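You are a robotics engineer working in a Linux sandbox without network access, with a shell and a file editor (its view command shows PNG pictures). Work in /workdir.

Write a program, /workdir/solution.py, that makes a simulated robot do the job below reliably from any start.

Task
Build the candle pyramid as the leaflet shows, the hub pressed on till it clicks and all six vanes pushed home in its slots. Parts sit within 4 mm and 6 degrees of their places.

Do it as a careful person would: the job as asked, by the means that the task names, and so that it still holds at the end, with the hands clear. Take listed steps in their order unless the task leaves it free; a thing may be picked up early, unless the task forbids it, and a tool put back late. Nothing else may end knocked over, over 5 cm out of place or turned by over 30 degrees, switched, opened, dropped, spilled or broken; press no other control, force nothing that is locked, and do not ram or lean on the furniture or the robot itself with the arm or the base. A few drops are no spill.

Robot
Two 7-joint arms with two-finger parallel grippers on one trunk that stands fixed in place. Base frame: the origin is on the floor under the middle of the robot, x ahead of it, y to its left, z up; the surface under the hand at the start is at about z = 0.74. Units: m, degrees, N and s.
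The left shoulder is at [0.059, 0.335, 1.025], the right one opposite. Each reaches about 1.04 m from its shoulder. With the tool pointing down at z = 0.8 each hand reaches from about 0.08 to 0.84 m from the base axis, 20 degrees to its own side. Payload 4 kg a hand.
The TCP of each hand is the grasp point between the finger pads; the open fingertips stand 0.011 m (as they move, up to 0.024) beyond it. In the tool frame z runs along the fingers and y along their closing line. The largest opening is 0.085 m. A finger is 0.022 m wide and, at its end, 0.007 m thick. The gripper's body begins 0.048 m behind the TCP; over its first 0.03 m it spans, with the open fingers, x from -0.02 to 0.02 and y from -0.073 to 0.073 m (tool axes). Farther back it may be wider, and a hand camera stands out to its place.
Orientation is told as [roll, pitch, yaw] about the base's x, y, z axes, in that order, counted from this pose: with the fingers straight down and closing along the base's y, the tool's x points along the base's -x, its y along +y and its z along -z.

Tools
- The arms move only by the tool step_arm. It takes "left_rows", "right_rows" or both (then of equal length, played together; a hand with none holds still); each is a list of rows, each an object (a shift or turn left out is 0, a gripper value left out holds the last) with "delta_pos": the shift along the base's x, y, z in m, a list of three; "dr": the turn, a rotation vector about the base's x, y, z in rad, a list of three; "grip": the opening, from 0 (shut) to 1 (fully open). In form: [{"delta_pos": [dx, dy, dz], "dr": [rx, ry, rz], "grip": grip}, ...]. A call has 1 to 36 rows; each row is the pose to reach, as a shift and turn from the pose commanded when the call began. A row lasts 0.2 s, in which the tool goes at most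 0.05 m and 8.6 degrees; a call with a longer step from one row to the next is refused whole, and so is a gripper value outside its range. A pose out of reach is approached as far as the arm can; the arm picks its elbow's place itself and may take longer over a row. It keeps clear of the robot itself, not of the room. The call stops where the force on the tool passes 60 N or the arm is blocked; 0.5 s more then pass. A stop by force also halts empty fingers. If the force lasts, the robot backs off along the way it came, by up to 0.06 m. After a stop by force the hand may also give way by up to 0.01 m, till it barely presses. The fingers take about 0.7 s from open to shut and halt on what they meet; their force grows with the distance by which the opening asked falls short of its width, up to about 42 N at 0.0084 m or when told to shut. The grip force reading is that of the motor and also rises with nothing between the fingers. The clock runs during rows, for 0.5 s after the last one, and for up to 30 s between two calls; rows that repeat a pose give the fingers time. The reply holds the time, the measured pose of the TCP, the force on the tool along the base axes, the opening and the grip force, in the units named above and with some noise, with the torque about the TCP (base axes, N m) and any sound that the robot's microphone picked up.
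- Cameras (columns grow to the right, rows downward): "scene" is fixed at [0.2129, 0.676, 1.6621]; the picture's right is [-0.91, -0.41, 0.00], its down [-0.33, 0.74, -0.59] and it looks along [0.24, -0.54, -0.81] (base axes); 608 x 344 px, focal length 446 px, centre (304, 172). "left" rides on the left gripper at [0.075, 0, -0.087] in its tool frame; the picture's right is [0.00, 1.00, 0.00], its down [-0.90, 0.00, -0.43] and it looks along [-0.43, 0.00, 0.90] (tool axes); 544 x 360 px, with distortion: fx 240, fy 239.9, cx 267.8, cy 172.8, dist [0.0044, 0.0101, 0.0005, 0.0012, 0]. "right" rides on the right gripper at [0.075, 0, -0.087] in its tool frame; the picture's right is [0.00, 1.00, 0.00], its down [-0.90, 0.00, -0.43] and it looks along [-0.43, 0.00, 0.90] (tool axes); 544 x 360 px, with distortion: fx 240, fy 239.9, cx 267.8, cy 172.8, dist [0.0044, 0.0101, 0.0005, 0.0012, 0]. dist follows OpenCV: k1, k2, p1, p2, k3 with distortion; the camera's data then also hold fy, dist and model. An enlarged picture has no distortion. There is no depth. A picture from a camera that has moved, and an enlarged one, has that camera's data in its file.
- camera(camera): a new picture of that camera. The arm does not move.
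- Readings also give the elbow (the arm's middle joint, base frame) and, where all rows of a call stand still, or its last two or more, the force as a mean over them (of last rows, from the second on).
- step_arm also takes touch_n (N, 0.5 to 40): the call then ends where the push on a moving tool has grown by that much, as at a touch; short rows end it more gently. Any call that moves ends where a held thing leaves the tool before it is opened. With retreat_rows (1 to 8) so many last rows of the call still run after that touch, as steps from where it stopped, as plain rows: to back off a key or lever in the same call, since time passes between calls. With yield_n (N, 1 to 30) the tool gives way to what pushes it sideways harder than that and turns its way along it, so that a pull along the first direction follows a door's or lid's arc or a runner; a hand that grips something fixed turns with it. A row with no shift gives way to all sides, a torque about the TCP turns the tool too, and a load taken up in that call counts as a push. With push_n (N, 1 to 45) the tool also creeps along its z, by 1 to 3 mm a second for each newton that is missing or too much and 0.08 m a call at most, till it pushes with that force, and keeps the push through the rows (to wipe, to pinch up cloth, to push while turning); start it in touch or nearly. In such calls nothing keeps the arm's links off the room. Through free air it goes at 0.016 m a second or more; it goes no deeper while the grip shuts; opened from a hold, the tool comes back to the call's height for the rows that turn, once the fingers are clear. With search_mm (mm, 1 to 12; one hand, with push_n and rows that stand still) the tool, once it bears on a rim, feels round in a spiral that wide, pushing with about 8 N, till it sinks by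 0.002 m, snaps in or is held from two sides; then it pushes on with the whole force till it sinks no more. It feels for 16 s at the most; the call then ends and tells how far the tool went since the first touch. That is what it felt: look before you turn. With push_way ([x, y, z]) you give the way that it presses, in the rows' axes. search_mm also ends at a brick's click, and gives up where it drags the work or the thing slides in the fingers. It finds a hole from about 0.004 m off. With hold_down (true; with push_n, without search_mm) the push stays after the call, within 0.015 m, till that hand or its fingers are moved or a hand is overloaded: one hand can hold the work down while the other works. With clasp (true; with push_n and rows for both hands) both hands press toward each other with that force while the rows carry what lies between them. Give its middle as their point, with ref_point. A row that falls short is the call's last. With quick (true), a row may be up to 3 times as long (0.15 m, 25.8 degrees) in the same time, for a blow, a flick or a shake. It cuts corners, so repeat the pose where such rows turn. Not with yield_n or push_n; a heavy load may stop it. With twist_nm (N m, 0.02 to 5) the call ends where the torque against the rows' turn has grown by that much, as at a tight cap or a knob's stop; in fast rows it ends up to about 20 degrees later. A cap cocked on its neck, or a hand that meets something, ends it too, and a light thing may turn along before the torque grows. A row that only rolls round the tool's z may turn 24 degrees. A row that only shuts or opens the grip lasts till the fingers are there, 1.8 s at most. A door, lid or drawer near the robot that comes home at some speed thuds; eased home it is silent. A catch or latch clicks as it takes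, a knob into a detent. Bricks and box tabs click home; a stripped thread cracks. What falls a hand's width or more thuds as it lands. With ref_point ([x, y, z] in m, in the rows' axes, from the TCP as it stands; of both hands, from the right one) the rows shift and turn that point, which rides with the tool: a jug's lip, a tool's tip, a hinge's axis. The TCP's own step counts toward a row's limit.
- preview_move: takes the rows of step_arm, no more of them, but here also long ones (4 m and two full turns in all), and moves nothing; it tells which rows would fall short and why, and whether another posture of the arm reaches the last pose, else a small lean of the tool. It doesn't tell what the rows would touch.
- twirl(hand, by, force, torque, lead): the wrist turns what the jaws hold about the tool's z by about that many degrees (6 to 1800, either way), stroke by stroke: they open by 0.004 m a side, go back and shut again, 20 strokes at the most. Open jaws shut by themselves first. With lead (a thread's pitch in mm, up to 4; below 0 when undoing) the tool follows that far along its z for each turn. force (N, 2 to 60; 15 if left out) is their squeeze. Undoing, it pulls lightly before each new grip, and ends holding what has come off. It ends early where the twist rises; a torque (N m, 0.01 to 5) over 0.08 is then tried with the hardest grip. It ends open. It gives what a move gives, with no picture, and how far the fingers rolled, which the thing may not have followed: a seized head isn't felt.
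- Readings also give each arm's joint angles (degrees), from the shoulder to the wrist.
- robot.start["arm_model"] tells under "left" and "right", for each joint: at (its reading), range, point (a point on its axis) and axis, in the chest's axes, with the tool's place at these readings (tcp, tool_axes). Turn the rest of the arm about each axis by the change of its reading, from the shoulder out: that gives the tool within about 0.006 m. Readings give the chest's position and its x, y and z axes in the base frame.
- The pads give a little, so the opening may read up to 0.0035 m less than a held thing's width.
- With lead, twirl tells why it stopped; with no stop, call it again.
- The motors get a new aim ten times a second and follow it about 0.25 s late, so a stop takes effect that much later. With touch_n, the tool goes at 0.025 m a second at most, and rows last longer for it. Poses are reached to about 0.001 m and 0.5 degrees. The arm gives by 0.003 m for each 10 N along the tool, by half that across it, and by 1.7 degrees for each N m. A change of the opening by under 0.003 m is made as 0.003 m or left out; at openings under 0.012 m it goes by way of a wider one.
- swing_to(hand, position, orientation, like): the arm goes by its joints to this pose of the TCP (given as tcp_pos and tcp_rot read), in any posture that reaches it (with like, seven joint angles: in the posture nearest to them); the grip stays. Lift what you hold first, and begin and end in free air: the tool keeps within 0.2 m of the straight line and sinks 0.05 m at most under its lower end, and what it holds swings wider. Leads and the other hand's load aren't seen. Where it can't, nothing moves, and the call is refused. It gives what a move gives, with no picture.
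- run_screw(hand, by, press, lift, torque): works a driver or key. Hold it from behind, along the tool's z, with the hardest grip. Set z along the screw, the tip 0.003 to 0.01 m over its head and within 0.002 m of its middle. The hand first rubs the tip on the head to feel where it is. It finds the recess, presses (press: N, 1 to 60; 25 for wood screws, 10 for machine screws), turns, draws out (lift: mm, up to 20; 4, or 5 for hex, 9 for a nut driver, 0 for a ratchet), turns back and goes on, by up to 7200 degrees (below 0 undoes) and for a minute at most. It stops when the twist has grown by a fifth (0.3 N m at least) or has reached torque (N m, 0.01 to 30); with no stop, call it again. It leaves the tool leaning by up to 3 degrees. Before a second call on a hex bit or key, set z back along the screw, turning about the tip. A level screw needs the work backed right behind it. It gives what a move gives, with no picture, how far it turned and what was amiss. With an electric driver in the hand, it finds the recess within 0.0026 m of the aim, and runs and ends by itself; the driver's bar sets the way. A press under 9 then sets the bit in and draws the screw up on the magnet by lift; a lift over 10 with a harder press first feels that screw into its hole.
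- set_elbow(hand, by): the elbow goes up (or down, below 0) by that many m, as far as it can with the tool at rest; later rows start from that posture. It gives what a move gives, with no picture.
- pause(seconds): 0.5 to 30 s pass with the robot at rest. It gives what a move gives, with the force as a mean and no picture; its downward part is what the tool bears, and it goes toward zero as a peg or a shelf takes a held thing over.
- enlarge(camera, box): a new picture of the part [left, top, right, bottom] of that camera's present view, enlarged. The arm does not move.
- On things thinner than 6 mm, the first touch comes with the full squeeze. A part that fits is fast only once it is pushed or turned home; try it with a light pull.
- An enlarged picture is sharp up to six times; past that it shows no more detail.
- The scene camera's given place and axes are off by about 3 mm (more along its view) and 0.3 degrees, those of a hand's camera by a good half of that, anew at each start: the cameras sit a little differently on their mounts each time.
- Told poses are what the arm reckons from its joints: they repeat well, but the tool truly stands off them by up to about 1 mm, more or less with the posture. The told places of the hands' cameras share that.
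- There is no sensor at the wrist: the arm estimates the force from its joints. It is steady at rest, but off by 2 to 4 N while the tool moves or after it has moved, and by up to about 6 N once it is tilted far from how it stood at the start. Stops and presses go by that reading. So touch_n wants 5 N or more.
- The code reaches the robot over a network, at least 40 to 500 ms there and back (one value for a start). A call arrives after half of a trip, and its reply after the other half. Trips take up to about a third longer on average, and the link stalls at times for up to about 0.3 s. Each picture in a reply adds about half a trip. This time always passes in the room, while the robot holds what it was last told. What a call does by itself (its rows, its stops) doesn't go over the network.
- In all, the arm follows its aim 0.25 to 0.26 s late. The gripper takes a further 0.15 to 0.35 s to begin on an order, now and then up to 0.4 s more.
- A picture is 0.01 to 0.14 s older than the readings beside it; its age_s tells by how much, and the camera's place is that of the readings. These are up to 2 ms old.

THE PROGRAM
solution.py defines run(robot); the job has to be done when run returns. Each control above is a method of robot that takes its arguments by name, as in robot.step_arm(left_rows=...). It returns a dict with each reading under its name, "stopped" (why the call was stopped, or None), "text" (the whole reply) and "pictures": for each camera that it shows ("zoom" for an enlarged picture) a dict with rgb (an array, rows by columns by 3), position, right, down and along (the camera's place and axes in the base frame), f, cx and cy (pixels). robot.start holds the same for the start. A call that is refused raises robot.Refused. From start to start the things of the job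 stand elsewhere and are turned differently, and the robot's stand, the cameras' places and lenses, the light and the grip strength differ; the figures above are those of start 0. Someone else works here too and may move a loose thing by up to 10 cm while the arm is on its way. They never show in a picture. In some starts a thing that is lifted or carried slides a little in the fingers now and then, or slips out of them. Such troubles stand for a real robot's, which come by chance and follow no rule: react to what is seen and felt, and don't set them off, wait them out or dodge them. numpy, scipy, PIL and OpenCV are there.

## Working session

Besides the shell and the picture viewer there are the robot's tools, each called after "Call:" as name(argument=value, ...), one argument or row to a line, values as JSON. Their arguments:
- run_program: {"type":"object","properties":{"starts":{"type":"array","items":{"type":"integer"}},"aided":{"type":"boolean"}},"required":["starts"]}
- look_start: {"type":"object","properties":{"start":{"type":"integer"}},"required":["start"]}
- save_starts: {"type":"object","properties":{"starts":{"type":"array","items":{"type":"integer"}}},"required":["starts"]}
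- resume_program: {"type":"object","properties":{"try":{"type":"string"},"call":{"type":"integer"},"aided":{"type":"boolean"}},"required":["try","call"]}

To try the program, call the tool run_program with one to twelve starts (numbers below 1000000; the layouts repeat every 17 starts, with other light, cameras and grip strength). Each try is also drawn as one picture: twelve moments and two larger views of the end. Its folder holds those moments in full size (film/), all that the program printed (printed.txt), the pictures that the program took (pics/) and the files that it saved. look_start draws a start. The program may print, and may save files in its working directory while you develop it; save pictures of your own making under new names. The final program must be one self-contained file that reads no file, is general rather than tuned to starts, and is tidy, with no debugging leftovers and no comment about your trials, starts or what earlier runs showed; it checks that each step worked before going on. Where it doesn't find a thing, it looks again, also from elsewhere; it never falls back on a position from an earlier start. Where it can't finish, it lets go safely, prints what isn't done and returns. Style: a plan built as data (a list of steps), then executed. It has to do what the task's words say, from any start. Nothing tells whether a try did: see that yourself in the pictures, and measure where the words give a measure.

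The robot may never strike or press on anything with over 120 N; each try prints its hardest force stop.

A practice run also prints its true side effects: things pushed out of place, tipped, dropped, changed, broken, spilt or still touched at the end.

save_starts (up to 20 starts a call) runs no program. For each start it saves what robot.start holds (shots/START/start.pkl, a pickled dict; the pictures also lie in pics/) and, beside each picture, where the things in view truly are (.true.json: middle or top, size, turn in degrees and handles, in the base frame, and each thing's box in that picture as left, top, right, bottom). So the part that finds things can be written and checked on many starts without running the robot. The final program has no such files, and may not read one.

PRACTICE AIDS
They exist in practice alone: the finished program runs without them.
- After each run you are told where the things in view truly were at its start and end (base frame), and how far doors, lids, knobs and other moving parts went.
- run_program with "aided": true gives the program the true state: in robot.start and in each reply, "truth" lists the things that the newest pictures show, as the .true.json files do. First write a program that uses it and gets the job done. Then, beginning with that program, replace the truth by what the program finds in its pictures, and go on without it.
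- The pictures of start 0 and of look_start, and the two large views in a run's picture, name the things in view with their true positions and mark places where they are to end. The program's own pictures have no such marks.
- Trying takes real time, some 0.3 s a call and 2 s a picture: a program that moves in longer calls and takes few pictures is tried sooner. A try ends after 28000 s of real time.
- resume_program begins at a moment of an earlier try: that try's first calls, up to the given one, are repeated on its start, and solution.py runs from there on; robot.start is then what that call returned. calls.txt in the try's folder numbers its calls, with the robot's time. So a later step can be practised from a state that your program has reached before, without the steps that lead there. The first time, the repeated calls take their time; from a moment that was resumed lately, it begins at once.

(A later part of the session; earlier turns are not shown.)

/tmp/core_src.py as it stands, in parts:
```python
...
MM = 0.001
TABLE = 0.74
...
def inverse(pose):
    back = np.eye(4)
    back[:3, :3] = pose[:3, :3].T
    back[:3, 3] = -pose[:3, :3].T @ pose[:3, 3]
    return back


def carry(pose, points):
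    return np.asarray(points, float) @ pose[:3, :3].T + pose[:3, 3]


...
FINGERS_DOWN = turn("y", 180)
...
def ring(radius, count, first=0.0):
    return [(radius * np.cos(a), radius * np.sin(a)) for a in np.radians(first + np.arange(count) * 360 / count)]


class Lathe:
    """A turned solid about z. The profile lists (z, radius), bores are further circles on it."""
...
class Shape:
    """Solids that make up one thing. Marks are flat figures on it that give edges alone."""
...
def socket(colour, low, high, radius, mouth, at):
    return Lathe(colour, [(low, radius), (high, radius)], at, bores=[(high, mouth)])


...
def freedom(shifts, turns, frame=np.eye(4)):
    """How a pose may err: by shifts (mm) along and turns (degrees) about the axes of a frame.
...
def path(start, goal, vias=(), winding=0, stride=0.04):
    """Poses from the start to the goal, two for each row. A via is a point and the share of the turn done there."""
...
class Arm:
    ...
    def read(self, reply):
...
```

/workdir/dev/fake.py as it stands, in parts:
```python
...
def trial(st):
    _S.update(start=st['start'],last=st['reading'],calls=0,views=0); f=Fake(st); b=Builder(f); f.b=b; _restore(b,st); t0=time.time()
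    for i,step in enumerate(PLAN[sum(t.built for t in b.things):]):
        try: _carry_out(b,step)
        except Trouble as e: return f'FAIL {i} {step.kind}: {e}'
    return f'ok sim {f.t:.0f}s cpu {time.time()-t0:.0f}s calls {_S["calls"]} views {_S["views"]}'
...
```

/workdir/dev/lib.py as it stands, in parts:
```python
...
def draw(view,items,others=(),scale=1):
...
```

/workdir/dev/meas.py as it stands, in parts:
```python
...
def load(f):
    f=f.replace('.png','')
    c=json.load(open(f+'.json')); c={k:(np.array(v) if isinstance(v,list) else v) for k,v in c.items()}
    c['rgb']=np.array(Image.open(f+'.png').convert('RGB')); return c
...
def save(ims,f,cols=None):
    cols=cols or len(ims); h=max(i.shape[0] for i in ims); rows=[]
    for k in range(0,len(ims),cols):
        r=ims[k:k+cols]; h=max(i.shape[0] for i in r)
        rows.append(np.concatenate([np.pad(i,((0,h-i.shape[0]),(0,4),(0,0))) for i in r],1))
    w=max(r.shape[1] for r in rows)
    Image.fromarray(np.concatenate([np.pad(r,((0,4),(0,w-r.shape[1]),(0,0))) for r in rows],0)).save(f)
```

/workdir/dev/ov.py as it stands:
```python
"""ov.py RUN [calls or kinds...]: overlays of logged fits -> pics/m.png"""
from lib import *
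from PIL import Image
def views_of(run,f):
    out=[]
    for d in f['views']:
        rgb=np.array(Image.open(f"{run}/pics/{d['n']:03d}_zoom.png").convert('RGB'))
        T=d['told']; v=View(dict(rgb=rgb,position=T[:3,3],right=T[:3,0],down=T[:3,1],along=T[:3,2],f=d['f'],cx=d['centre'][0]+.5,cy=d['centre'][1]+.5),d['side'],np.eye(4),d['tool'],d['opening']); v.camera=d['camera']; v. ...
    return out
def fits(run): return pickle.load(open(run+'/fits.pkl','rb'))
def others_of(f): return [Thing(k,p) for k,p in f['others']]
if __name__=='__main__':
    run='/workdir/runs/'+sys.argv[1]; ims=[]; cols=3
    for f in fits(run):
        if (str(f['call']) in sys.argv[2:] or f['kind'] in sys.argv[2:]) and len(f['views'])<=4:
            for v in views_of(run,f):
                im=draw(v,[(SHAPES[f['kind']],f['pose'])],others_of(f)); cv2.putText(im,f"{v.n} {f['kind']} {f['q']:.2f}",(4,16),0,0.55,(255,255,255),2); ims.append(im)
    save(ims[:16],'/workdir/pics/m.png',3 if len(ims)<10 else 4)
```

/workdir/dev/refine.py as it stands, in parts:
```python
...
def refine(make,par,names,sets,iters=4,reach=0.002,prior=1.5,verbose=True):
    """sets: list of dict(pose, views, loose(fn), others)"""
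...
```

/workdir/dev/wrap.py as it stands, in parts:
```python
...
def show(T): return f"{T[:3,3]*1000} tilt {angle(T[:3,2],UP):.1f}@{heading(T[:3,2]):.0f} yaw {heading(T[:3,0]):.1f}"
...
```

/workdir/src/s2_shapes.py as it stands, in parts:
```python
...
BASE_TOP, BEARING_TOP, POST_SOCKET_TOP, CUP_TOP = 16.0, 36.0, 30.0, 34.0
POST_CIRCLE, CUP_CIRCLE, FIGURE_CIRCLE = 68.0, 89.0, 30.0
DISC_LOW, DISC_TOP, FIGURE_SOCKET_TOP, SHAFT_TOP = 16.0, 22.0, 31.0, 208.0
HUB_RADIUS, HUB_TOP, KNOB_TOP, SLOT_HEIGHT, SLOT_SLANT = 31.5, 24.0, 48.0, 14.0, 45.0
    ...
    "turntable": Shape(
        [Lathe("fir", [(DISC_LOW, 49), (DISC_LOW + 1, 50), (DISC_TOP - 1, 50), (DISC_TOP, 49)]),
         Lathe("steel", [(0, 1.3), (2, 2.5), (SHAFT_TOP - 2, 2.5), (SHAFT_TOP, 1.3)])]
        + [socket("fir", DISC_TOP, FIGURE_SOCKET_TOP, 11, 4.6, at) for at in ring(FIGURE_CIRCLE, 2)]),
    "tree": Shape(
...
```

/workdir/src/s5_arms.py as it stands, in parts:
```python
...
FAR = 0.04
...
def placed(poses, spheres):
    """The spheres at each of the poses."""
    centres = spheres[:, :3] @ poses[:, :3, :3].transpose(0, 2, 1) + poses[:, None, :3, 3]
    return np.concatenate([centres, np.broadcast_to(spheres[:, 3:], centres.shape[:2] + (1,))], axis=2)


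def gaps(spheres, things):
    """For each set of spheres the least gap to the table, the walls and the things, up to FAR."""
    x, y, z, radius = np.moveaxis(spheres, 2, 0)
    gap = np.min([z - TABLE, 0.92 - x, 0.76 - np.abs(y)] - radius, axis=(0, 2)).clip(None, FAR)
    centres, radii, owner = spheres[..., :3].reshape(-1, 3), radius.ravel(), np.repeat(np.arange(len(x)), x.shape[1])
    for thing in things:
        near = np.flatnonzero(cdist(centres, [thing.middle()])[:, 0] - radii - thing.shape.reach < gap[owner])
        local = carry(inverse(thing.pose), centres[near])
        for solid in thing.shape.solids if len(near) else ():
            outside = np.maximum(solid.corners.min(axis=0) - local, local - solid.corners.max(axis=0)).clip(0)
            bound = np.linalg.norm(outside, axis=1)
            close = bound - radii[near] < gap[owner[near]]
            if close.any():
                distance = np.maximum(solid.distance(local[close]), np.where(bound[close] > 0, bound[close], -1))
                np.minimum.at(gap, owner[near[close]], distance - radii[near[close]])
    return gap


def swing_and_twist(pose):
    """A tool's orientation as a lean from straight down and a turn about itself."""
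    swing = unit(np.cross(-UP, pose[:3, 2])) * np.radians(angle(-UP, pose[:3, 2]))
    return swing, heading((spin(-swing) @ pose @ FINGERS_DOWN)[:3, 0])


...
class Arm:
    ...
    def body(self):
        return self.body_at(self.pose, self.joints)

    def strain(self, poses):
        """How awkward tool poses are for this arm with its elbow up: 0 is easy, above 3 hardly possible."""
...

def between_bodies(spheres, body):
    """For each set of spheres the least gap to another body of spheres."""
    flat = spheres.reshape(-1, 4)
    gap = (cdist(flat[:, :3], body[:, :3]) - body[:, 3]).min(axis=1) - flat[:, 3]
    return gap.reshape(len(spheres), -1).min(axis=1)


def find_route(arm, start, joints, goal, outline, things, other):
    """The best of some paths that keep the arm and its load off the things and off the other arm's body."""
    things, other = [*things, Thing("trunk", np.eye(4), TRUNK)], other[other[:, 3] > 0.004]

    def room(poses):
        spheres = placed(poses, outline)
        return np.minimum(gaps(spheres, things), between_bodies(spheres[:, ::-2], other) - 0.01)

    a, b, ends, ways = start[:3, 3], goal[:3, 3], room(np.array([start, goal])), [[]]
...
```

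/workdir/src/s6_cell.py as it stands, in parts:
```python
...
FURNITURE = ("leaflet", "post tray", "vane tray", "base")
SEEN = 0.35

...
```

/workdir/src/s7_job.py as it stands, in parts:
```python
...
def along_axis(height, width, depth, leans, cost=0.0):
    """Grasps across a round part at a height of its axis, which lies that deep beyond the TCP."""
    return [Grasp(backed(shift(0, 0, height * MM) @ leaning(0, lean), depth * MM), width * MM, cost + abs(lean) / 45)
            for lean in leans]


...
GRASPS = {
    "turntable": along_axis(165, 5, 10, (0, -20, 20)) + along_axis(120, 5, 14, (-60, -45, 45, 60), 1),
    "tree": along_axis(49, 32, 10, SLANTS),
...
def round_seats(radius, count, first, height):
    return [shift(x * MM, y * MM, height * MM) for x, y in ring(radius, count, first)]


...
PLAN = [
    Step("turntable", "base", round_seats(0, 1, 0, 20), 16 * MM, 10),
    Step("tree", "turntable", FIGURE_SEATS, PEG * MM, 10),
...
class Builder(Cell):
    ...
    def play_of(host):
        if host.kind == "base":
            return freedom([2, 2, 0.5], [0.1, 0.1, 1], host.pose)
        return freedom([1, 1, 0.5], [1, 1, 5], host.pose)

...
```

View /workdir/pics/m.png

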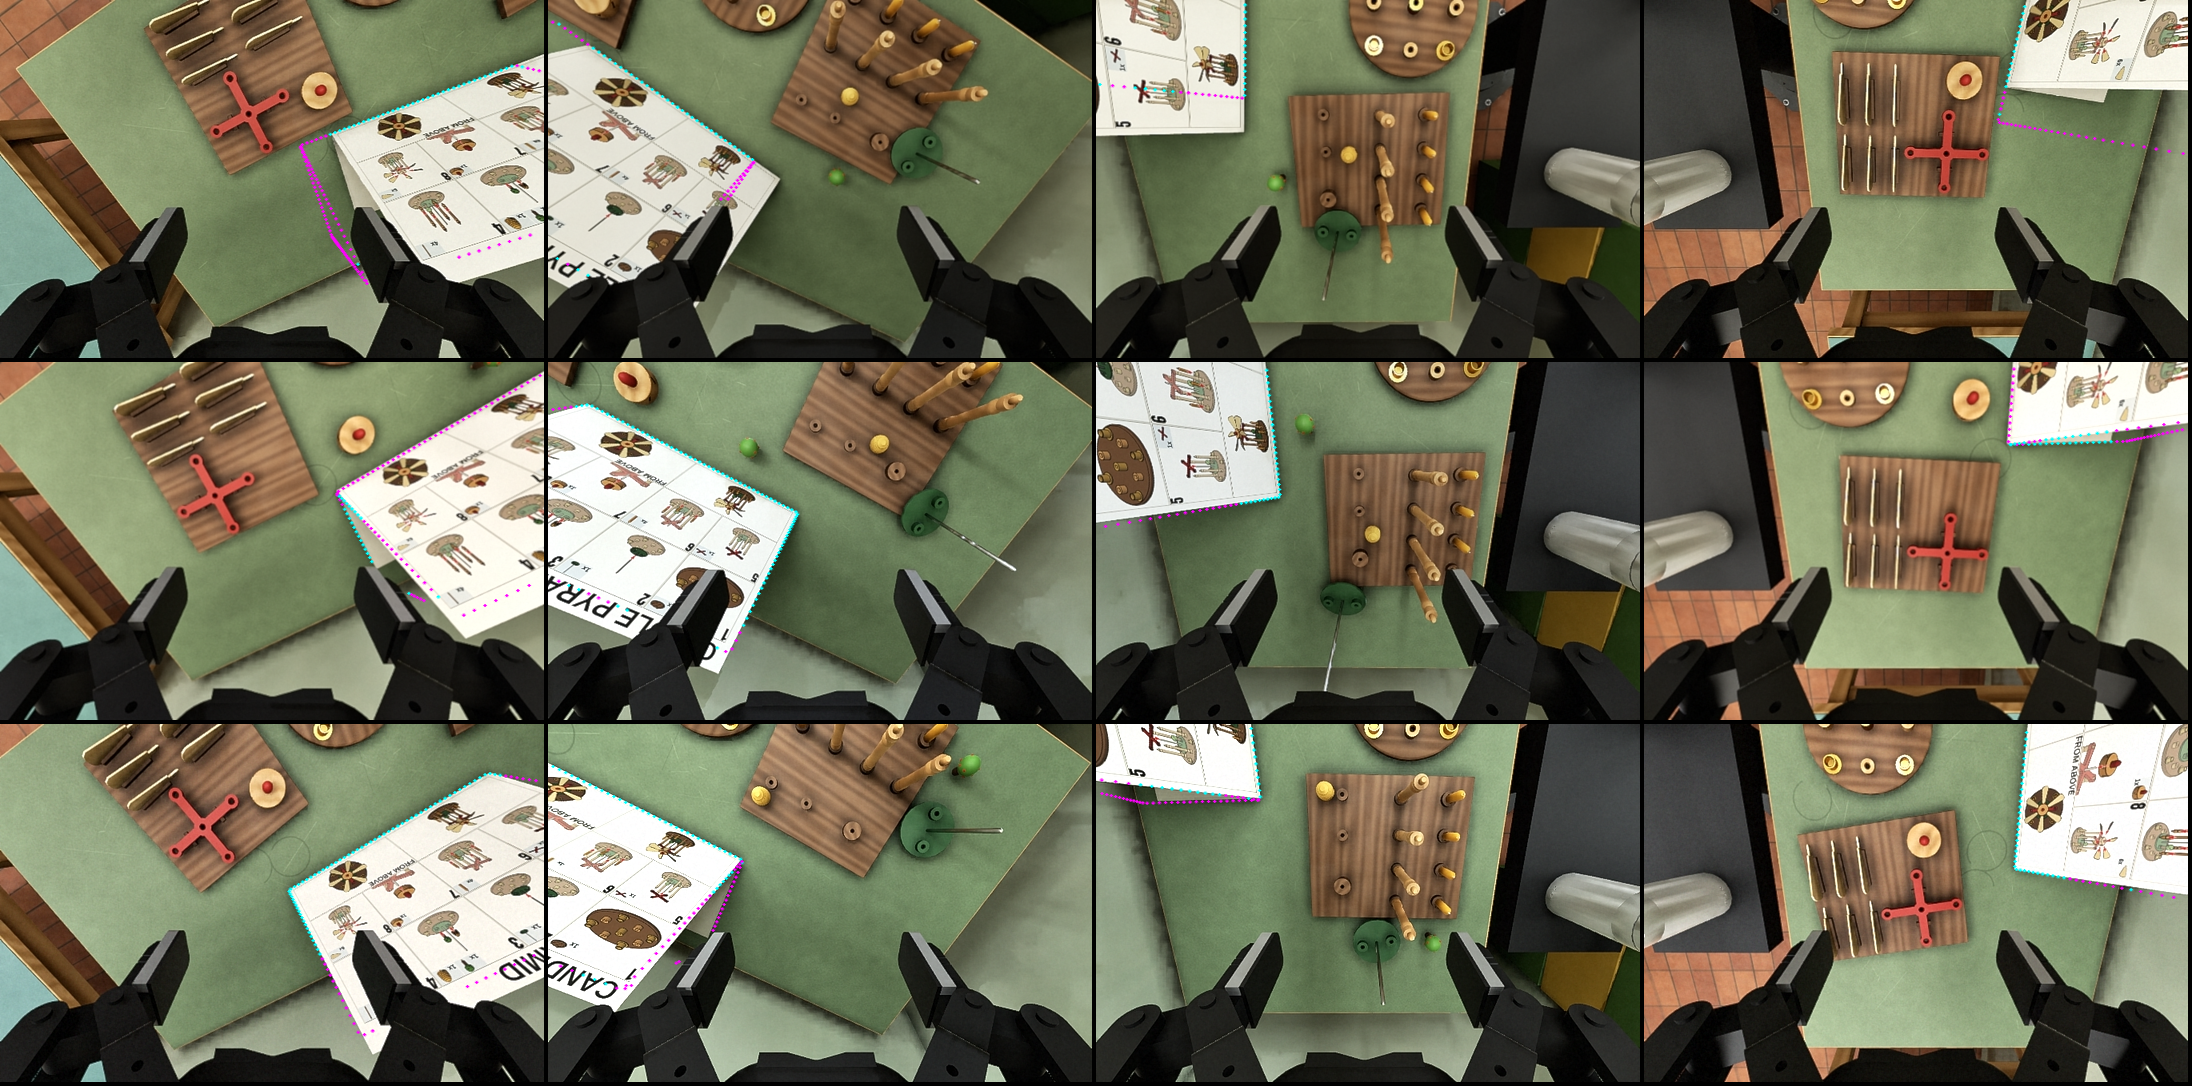

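```bash
cd /workdir && ls runs/010_start0/pics | grep zoom.png | tr '\n' ' '; grep enlarge runs/010_start0/calls.txt | cut -d' ' -f1 | tr '\n' ' '
```

```text
009_zoom.png 012_zoom.png 014_zoom.png 019_zoom.png 022_zoom.png 024_zoom.png 029_zoom.png 031_zoom.png 034_zoom.png 036_zoom.png 040_zoom.png 043_zoom.png 045_zoom.png 048_zoom.png 052_zoom.png 054_zoom.png 058_zoom.png 067_zoom.png 072_zoom.png 075_zoom.png 077_zoom.png 080_zoom.png 082_zoom.png 085_zoom.png 089_zoom.png 097_zoom.png 101_zoom.png 7 9 11 15 17 19 22 24 26 28 31 33 35 37 40 42 45 52 56 59 61 63 65 67 70 77 81 
```

```bash
cd /workdir/dev && python3 - <<'E'
s=open('ov.py').read()
s=s.replace('''def views_of(run,f):
    out=[]
    for d in f['views']:
        rgb=np.array(Image.open(f"{run}/pics/{d['n']:03d}_zoom.png").convert('RGB'))''','''_ix={}
def pic_of(run,d):
    if run not in _ix:
        F=sorted(glob.glob(run+'/pics/*_zoom.json'),key=lambda f:int(os.path.basename(f).split('_')[0])); J=[json.load(open(f)) for f in F]
        _ix[run]=F,np.array([[*(np.array(j['position'])*1e4),j['f'],j['cx'],j['cy']] for j in J])
    F,A=_ix[run]; k=np.abs(A-[*(d['told'][:3,3]*1e4),d['f'],*(d['centre']+.5)]).sum(1).argmin()
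    return np.array(Image.open(F[k][:-4]+'png').convert('RGB'))
def views_of(run,f):
    out=[]
    for d in f['views']:
        rgb=pic_of(run,d)''')
open('ov.py','w').write(s)
E
python3 ov.py 010_start0 42 45 52 59 63 77 81 && echo ok
```

```text
ok
```

View /workdir/pics/m.png

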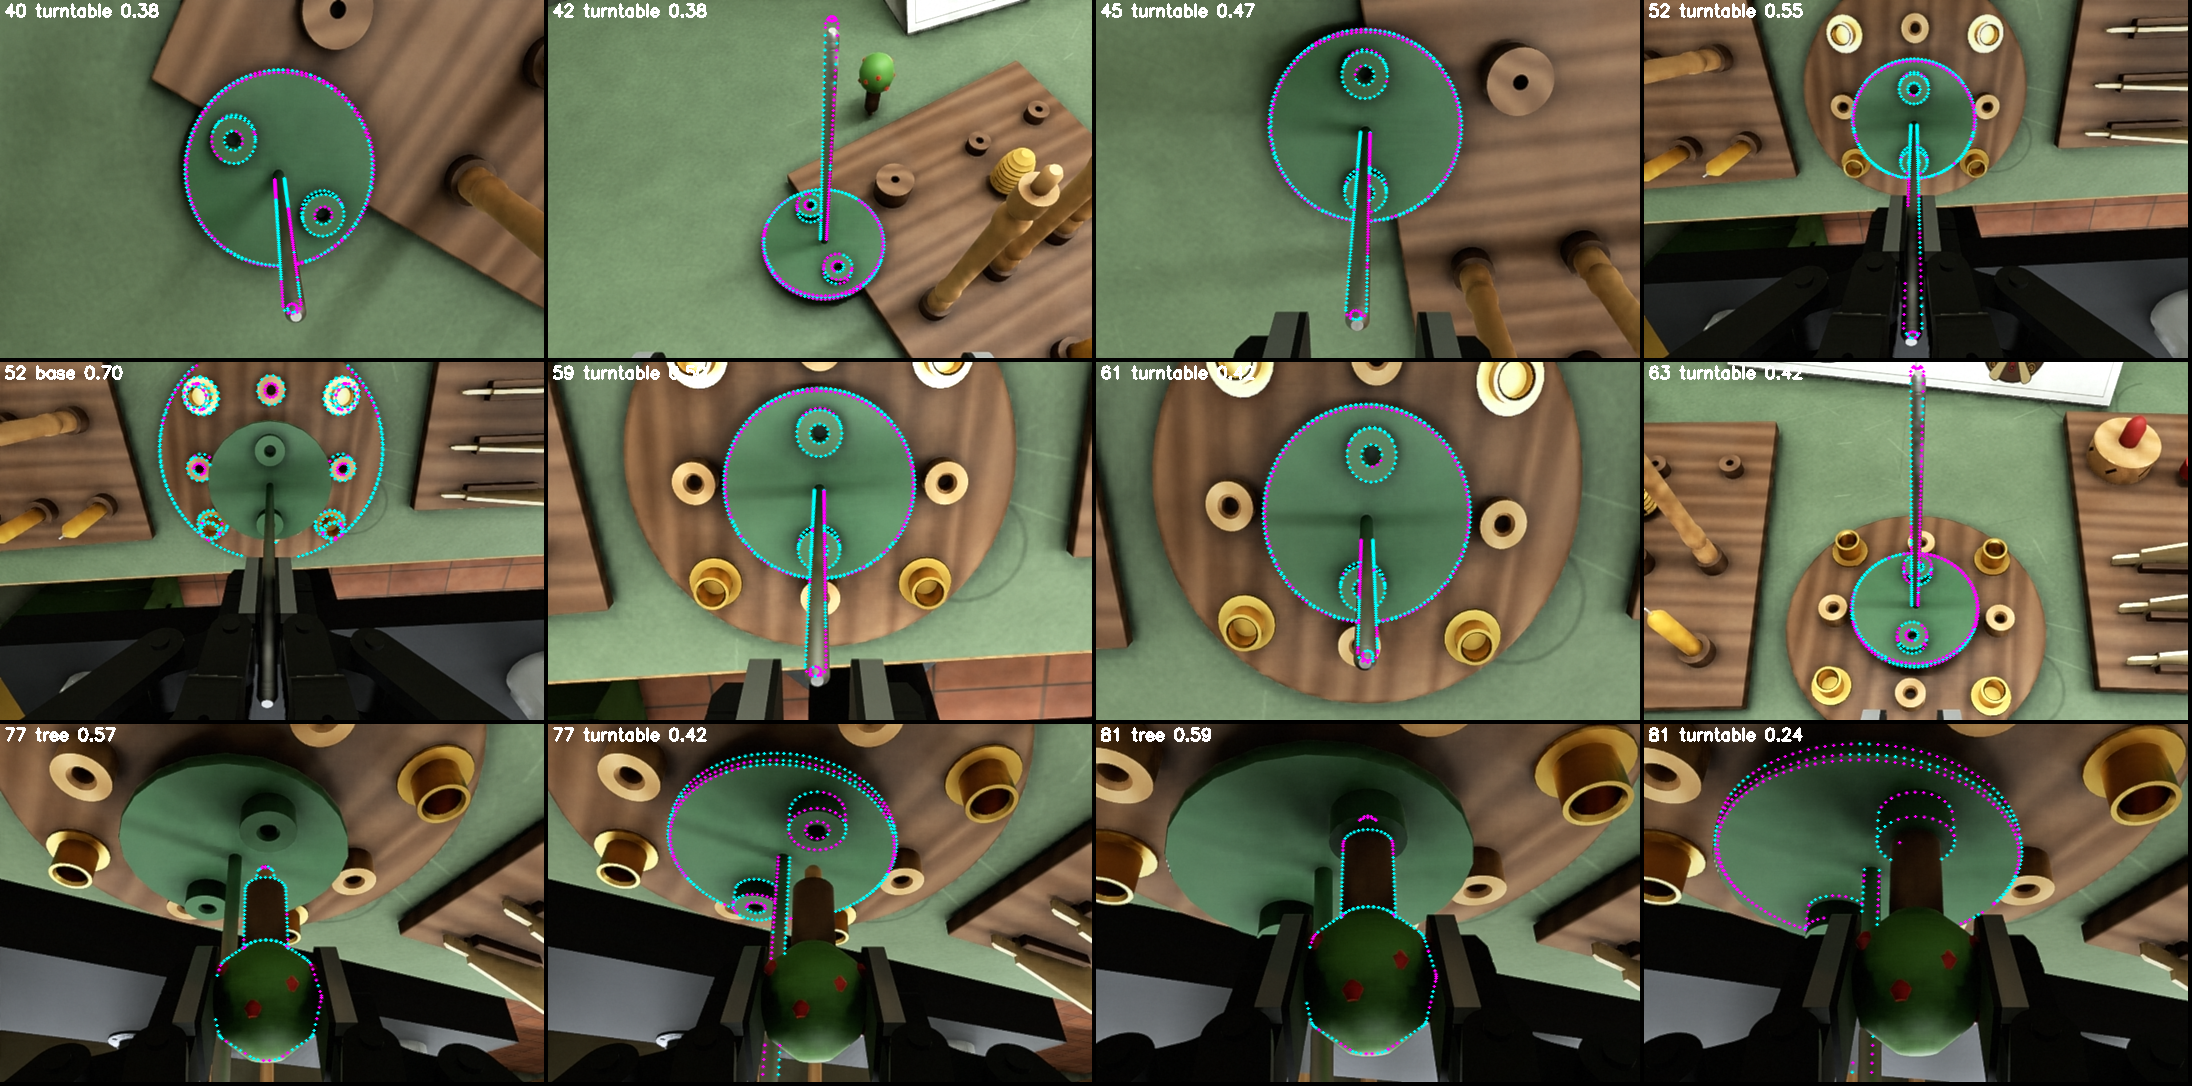

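```bash
cd /workdir/dev && cat > r1.py <<'E'
from refine import *
from ov import *
def make(p):
    return Shape([Lathe("fir", [(p['lo'], p['R']), (p['hi'], p['R'])]),
         Lathe("steel", [(0, p['tip']), (p['ch'], p['r']), (p['top'] - p['ch'], p['r']), (p['top'], p['tip'])])]
        + [socket("fir", p['hi'], p['st'], p['sr'], p['mouth'], at) for at in ring(p['c'], 2)])
par=dict(lo=18,hi=24,R=49.7,r=3,tip=1.6,ch=2,top=208,st=33,sr=11,mouth=4.6,c=30)
sets=[]
for run in sys.argv[1:]:
  run='/workdir/runs/'+run
  for f in fits(run):
    if f['kind']=='turntable': sets.append(dict(pose=f['pose'],views=views_of(run,f),loose=lambda T:freedom([2,2,1],[2,2,3],T),others=others_of(f),reach=0.005))
par=refine(make,par,['lo','hi','R','r','tip','st','sr','mouth','c'],sets,iters=6)
sh=make(par)
for S in sets: print([v.n for v in S['views']],show(S['pose']))
save([draw(v,[(sh,S['pose'])],S['others']) for S in sets[-6:] for v in S['views'][-1:]],'/workdir/pics/m.png',3)
E
python3 r1.py 010_start23 010_start0
```

```text
0 q 0.606 lo=17.65 hi=23.35 R=49.61 r=2.91 tip=1.57 st=33.23 sr=10.98 mouth=4.24 c=30.07
1 q 0.678 lo=17.62 hi=23.29 R=49.60 r=2.90 tip=1.57 st=33.23 sr=10.98 mouth=4.22 c=30.08
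2 q 0.681 lo=17.58 hi=23.23 R=49.60 r=2.91 tip=1.55 st=33.19 sr=10.98 mouth=4.22 c=30.08
3 q 0.68 lo=17.41 hi=23.22 R=49.60 r=2.91 tip=1.54 st=33.19 sr=11.00 mouth=4.23 c=30.07
4 q 0.685 lo=17.24 hi=23.12 R=49.62 r=2.91 tip=1.55 st=33.09 sr=11.00 mouth=4.25 c=30.08
5 q 0.688 lo=17.13 hi=23.03 R=49.64 r=2.91 tip=1.54 st=33.00 sr=11.01 mouth=4.26 c=30.09
sd lo=0.33 hi=0.30 R=0.05 r=0.02 tip=0.09 st=0.30 sr=0.03 mouth=0.07 c=0.05
[36, 38] [619.9307 347.5286 741.037 ] z=[ 0.001  -0.0039  1.    ] yaw=95.87
[40, 42] [535.4001 461.3404 738.761 ] z=[ 0.0117 -0.0166  0.9998] yaw=171.55
[45] [535.4239 461.3058 739.3644] z=[ 0.0015 -0.0016  1.    ] yaw=171.48
[52] [394.4884  42.8758 793.3648] z=[-0.0147 -0.001   0.9999] yaw=176.00
[56] [394.7562  42.2545 757.4825] z=[ 0.0016 -0.0016  1.    ] yaw=175.82
[59] [394.7709  42.2276 757.5155] z=[0.0002 0.0004 1.    ] yaw=175.85
[61, 63] [395.0658  42.3749 756.7897] z=[0.    0.001 1.   ] yaw=175.83
[77] [394.362   42.8607 757.5404] z=[-0.0014  0.0001  1.    ] yaw=175.84
[81] [393.8751  42.9248 758.2628] z=[ 0.0795 -0.0095  0.9968] yaw=176.10
```

```bash
cd /workdir && python3 - <<'E'
p='src/s2_shapes.py'; s=open(p).read()
s=s.replace("= 16.0, 22.0, 31.0, 208.0","= 18.0, 24.0, 34.0, 208.5")
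s=s.replace('''[(DISC_LOW, 49), (DISC_LOW + 1, 50), (DISC_TOP - 1, 50), (DISC_TOP, 49)]''','''[(DISC_LOW, 49.7), (DISC_TOP, 49.7)]''')
s=s.replace('''[(0, 1.3), (2, 2.5), (SHAFT_TOP - 2, 2.5), (SHAFT_TOP, 1.3)]''','''[(0, 1.6), (2, 2.95), (SHAFT_TOP - 2, 2.95), (SHAFT_TOP, 1.6)]''')
s=s.replace("FIGURE_SOCKET_TOP, 11, 4.6, at","FIGURE_SOCKET_TOP, 11, 4.25, at")
open(p,'w').write(s)
p='src/s7_job.py'; s=open(p).read()
s=s.replace('round_seats(0, 1, 0, 20), 16 * MM, 10)','round_seats(0, 1, 0, BEARING_TOP - DISC_LOW), DISC_LOW * MM, 10)').replace("along_axis(165, 5,","along_axis(165, 6,").replace("along_axis(120, 5,","along_axis(120, 6,")
s=s.replace("freedom([1, 1, 0.5], [1, 1, 5], host.pose)","freedom([1, 1, 0.5], [2, 2, 5], host.pose)")
open(p,'w').write(s)
E
sed -i 's/^SEEN = 0.35/SEEN = 0.2/' src/s6_cell.py
cd dev; cat > prof.py <<'E'
from fake import *
import cProfile,pstats
os.chdir('/tmp/fake'); st=pickle.load(open('/workdir/runs/010_start0/state_38.pkl','rb'))
cProfile.run('print(trial(st))','/tmp/prof'); pstats.Stats('/tmp/prof').sort_stats('cumtime').print_stats(22)
E
python3 prof.py | cut -c1-150 | grep -v '^$'
```

```text
FAIL 2 skep: no grasp of the skep is free
Fri Jan  1 03:41:45 2027    /tmp/prof
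         4001595 function calls (4001168 primitive calls) in 29.513 seconds
   Ordered by: cumulative time
   List reduced from 373 to 22 due to restriction <22>
   ncalls  tottime  percall  cumtime  percall filename:lineno(function)
        1    0.000    0.000   29.513   29.513 {built-in method builtins.exec}
        1    0.000    0.000   29.513   29.513 <string>:1(<module>)
        1    0.000    0.000   29.513   29.513 /workdir/dev/fake.py:49(trial)
        3    0.000    0.000   29.509    9.836 /tmp/fake_src.py:1486(carry_out)
        3    0.001    0.000   28.762    9.587 /tmp/fake_src.py:1388(fetch)
       13    0.006    0.000   28.237    2.172 /tmp/fake_src.py:1366(pick_plans)
       52    0.078    0.001   27.012    0.519 /tmp/fake_src.py:985(find_route)
       14    0.002    0.000   26.508    1.893 /tmp/fake_src.py:1350(way_to_seat)
      939    0.014    0.000   25.786    0.027 /tmp/fake_src.py:989(room)
     1085    3.288    0.003   23.566    0.022 /tmp/fake_src.py:842(gaps)
    25933   17.052    0.001   17.052    0.001 {built-in method scipy.spatial._distance_pybind.cdist_euclidean}
      979    0.706    0.001    3.433    0.004 /tmp/fake_src.py:978(between_bodies)
   209696    3.312    0.000    3.312    0.000 {method 'reduce' of 'numpy.ufunc' objects}
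      160    0.014    0.000    1.912    0.012 /tmp/fake_src.py:1316(cheapest_clear)
  242/126    0.000    0.000    1.788    0.014 {built-in method builtins.next}
      138    0.005    0.000    1.637    0.012 /tmp/fake_src.py:1336(placements)
     6239    0.658    0.000    1.617    0.000 /tmp/fake_src.py:168(distance)
        5    0.003    0.001    0.809    0.162 /tmp/fake_src.py:1143(look_round)
     2050    0.095    0.000    0.764    0.000 /tmp/fake_src.py:866(path)
    37890    0.020    0.000    0.759    0.000 {method 'min' of 'numpy.ndarray' objects}
```

```bash
cd /workdir && python3 - <<'E'
p='src/s5_arms.py'; s=open(p).read()
a=s.index('def gaps('); b=s.index('def swing_and_twist')
s=s[:a]+'''def box_gaps(low, high, corners):
    """The distances of boxes from the box round the corners."""
    outside = np.maximum(corners.min(axis=0) - high, low - corners.max(axis=0)).clip(0)
    return np.sqrt(np.einsum("...k,...k", outside, outside))


def gaps(spheres, things):
    """For each set of spheres the least gap to the table, the walls and the things, up to FAR."""
    centres, radii = spheres[..., :3], spheres[..., 3]
    low, high = (centres - radii[..., None]).min(axis=1), (centres + radii[..., None]).max(axis=1)
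    gap = np.min([low[:, 2] - TABLE, 0.92 - high[:, 0], 0.76 - high[:, 1], 0.76 + low[:, 1]], axis=0).clip(None, FAR)
    for thing in things:
        corners = thing.corners()
        sets = np.flatnonzero(box_gaps(low, high, corners) < gap.clip(1e-6))
        if not len(sets):
            continue
        owner, member = np.nonzero(box_gaps(centres[sets], centres[sets], corners) - radii[sets] < gap[sets, None].clip(0))
        owner = sets[owner]
        local, radius = carry(inverse(thing.pose), centres[owner, member]), radii[owner, member]
        for solid in thing.shape.solids if len(owner) else ():
            bound = box_gaps(local, local, solid.corners)
            close = bound - radius < gap[owner]
            if close.any():
                distance = np.maximum(solid.distance(local[close]), np.where(bound[close] > 0, bound[close], -1))
                np.minimum.at(gap, owner[close], distance - radius[close])
    return gap


'''+s[b:]
a=s.index('def between_bodies('); b=s.index('def find_route')
s=s[:a]+'''def between_bodies(spheres, body):
    """For each set of spheres the least gap to another body of spheres, up to twice FAR."""
    gap = np.full(len(spheres), 2 * FAR)
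    reach = np.r_[body[:, :3] - body[:, 3:], body[:, :3] + body[:, 3:]]
    owner, member = np.nonzero(box_gaps(spheres[..., :3], spheres[..., :3], reach) - spheres[..., 3] < 2 * FAR)
    near = spheres[owner, member]
    np.minimum.at(gap, owner, (cdist(body[:, :3], near[:, :3]) - body[:, 3:]).min(axis=0) - near[:, 3])
    return gap


'''+s[b:]
open(p,'w').write(s)
E
cd dev; cat > dbg.py <<'E'
import fake
from fake import *
_fr=fake.find_route
def fr(arm,start,joints,goal,outline,things,other):
    t=time.time(); r=_fr(arm,start,joints,goal,outline,things,other)
    if not r:
        e=gaps(placed(np.array([start,goal]),outline),things)*1000
        print('  no route',arm.side,show(start@FINGERS_DOWN),'->',show(goal@FINGERS_DOWN),'ends',e,'strain',arm.strain(np.array([start,goal])),'%.1fs'%(time.time()-t))
    return r
fake.find_route=fr
os.chdir('/tmp/fake'); print(trial(pickle.load(open('/workdir/runs/'+sys.argv[1],'rb'))))
E
python3 dbg.py 010_start0/state_38.pkl | cut -c1-210 | head -50
```

```text
  no route right [546.63 450.45 904.36] tilt 43.8@-117 yaw -130.8 -> [401.89  34.1  924.78] tilt 45.0@-49 yaw -48.8 ends [20.81 19.  ] strain [3.33 0.15] 0.5s
  no route right [546.63 450.45 904.36] tilt 43.8@-117 yaw -130.8 -> [388.84  49.   924.76] tilt 45.0@131 yaw 131.3 ends [20.81 19.  ] strain [3.33 1.28] 0.5s
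  no route right [546.63 450.45 904.36] tilt 43.8@-117 yaw -130.8 -> [387.92  35.03 924.77] tilt 45.0@-139 yaw -138.7 ends [20.81 19.  ] strain [3.33 4.05] 0.5s
  no route right [548.91 449.29 904.05] tilt 45.6@-102 yaw -116.3 -> [403.59  36.05 924.77] tilt 45.0@-34 yaw -33.8 ends [20.81 19.  ] strain [3.5  0.19] 0.5s
  no route right [548.91 449.29 904.05] tilt 45.6@-102 yaw -116.3 -> [387.14  47.05 924.76] tilt 45.0@146 yaw 146.3 ends [20.81 19.  ] strain [3.5  0.96] 0.5s
  no route right [548.91 449.29 904.05] tilt 45.6@-102 yaw -116.3 -> [389.86  33.32 924.78] tilt 45.0@-124 yaw -123.7 ends [20.81 19.  ] strain [3.5  3.74] 0.4s
  no route right [550.92 446.68 900.78] tilt 62.2@-91 yaw -106.7 -> [383.89  45.45 921.86] tilt 60.0@161 yaw 161.3 ends [20.81 19.  ] strain [2.3  0.94] 0.5s
  no route right [550.92 446.68 900.78] tilt 62.2@-91 yaw -106.7 -> [406.84  37.65 921.87] tilt 60.0@-19 yaw -18.9 ends [20.81 19.  ] strain [2.3  2.41] 0.5s
  no route right [550.92 446.68 900.78] tilt 62.2@-91 yaw -106.7 -> [391.46  30.07 921.88] tilt 59.9@-109 yaw -108.7 ends [20.81 19.  ] strain [2.3 4.7] 0.5s
  no route right [548.91 449.29 904.05] tilt 45.6@-102 yaw 63.7 -> [403.59  36.05 924.77] tilt 45.0@-34 yaw 146.2 ends [20.81 19.  ] strain [4.06 0.18] 0.5s
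  no route right [548.91 449.29 904.05] tilt 45.6@-102 yaw 63.7 -> [387.14  47.05 924.76] tilt 45.0@146 yaw -33.7 ends [20.81 19.  ] strain [4.06 0.95] 0.5s
  no route right [548.91 449.29 904.05] tilt 45.6@-102 yaw 63.7 -> [389.86  33.32 924.78] tilt 45.0@-124 yaw 56.3 ends [20.81 19.  ] strain [4.06 2.64] 0.4s
  no route right [544.72 452.17 904.66] tilt 42.0@-133 yaw -145.0 -> [399.74  32.67 924.78] tilt 44.9@-64 yaw -63.8 ends [15.8 19. ] strain [4.28 0.15] 0.5s
  no route right [544.72 452.17 904.66] tilt 42.0@-133 yaw -145.0 -> [386.48  37.18 924.77] tilt 45.0@-154 yaw -153.7 ends [15.8 19. ] strain [4.28 1.13] 0.5s
  no route right [544.72 452.17 904.66] tilt 42.0@-133 yaw -145.0 -> [390.99  50.43 924.76] tilt 45.1@116 yaw 116.2 ends [15.8 19. ] strain [4.28 1.87] 0.5s
FAIL 2 skep: no grasp of the skep is free
```

```bash
cd /workdir && ls && wc -l src/*.py dev/*.py
```

```text
build.py
dev
mont.py
pics
runs
shots
solution.py
src
start0
   290 src/s1_geometry.py
   117 src/s2_shapes.py
   217 src/s3_fit.py
   181 src/s4_search.py
   224 src/s5_arms.py
   232 src/s6_cell.py
   248 src/s7_job.py
    40 dev/base.py
    11 dev/dbg.py
    65 dev/e3.py
    27 dev/e4.py
    27 dev/e5.py
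    59 dev/fake.py
    17 dev/fake0.py
    39 dev/kin0.py
    40 dev/lib.py
    38 dev/meas.py
    25 dev/ov.py
     4 dev/prof.py
    16 dev/r1.py
    35 dev/refine.py
    13 dev/t1.py
    13 dev/t10.py
    11 dev/t11.py
     5 dev/t12.py
    47 dev/t2.py
    27 dev/t3.py
     9 dev/t4.py
    32 dev/t5.py
    26 dev/t6.py
    27 dev/t7.py
     7 dev/t8.py
     6 dev/t9.py
    83 dev/wrap.py
  2258 total
```

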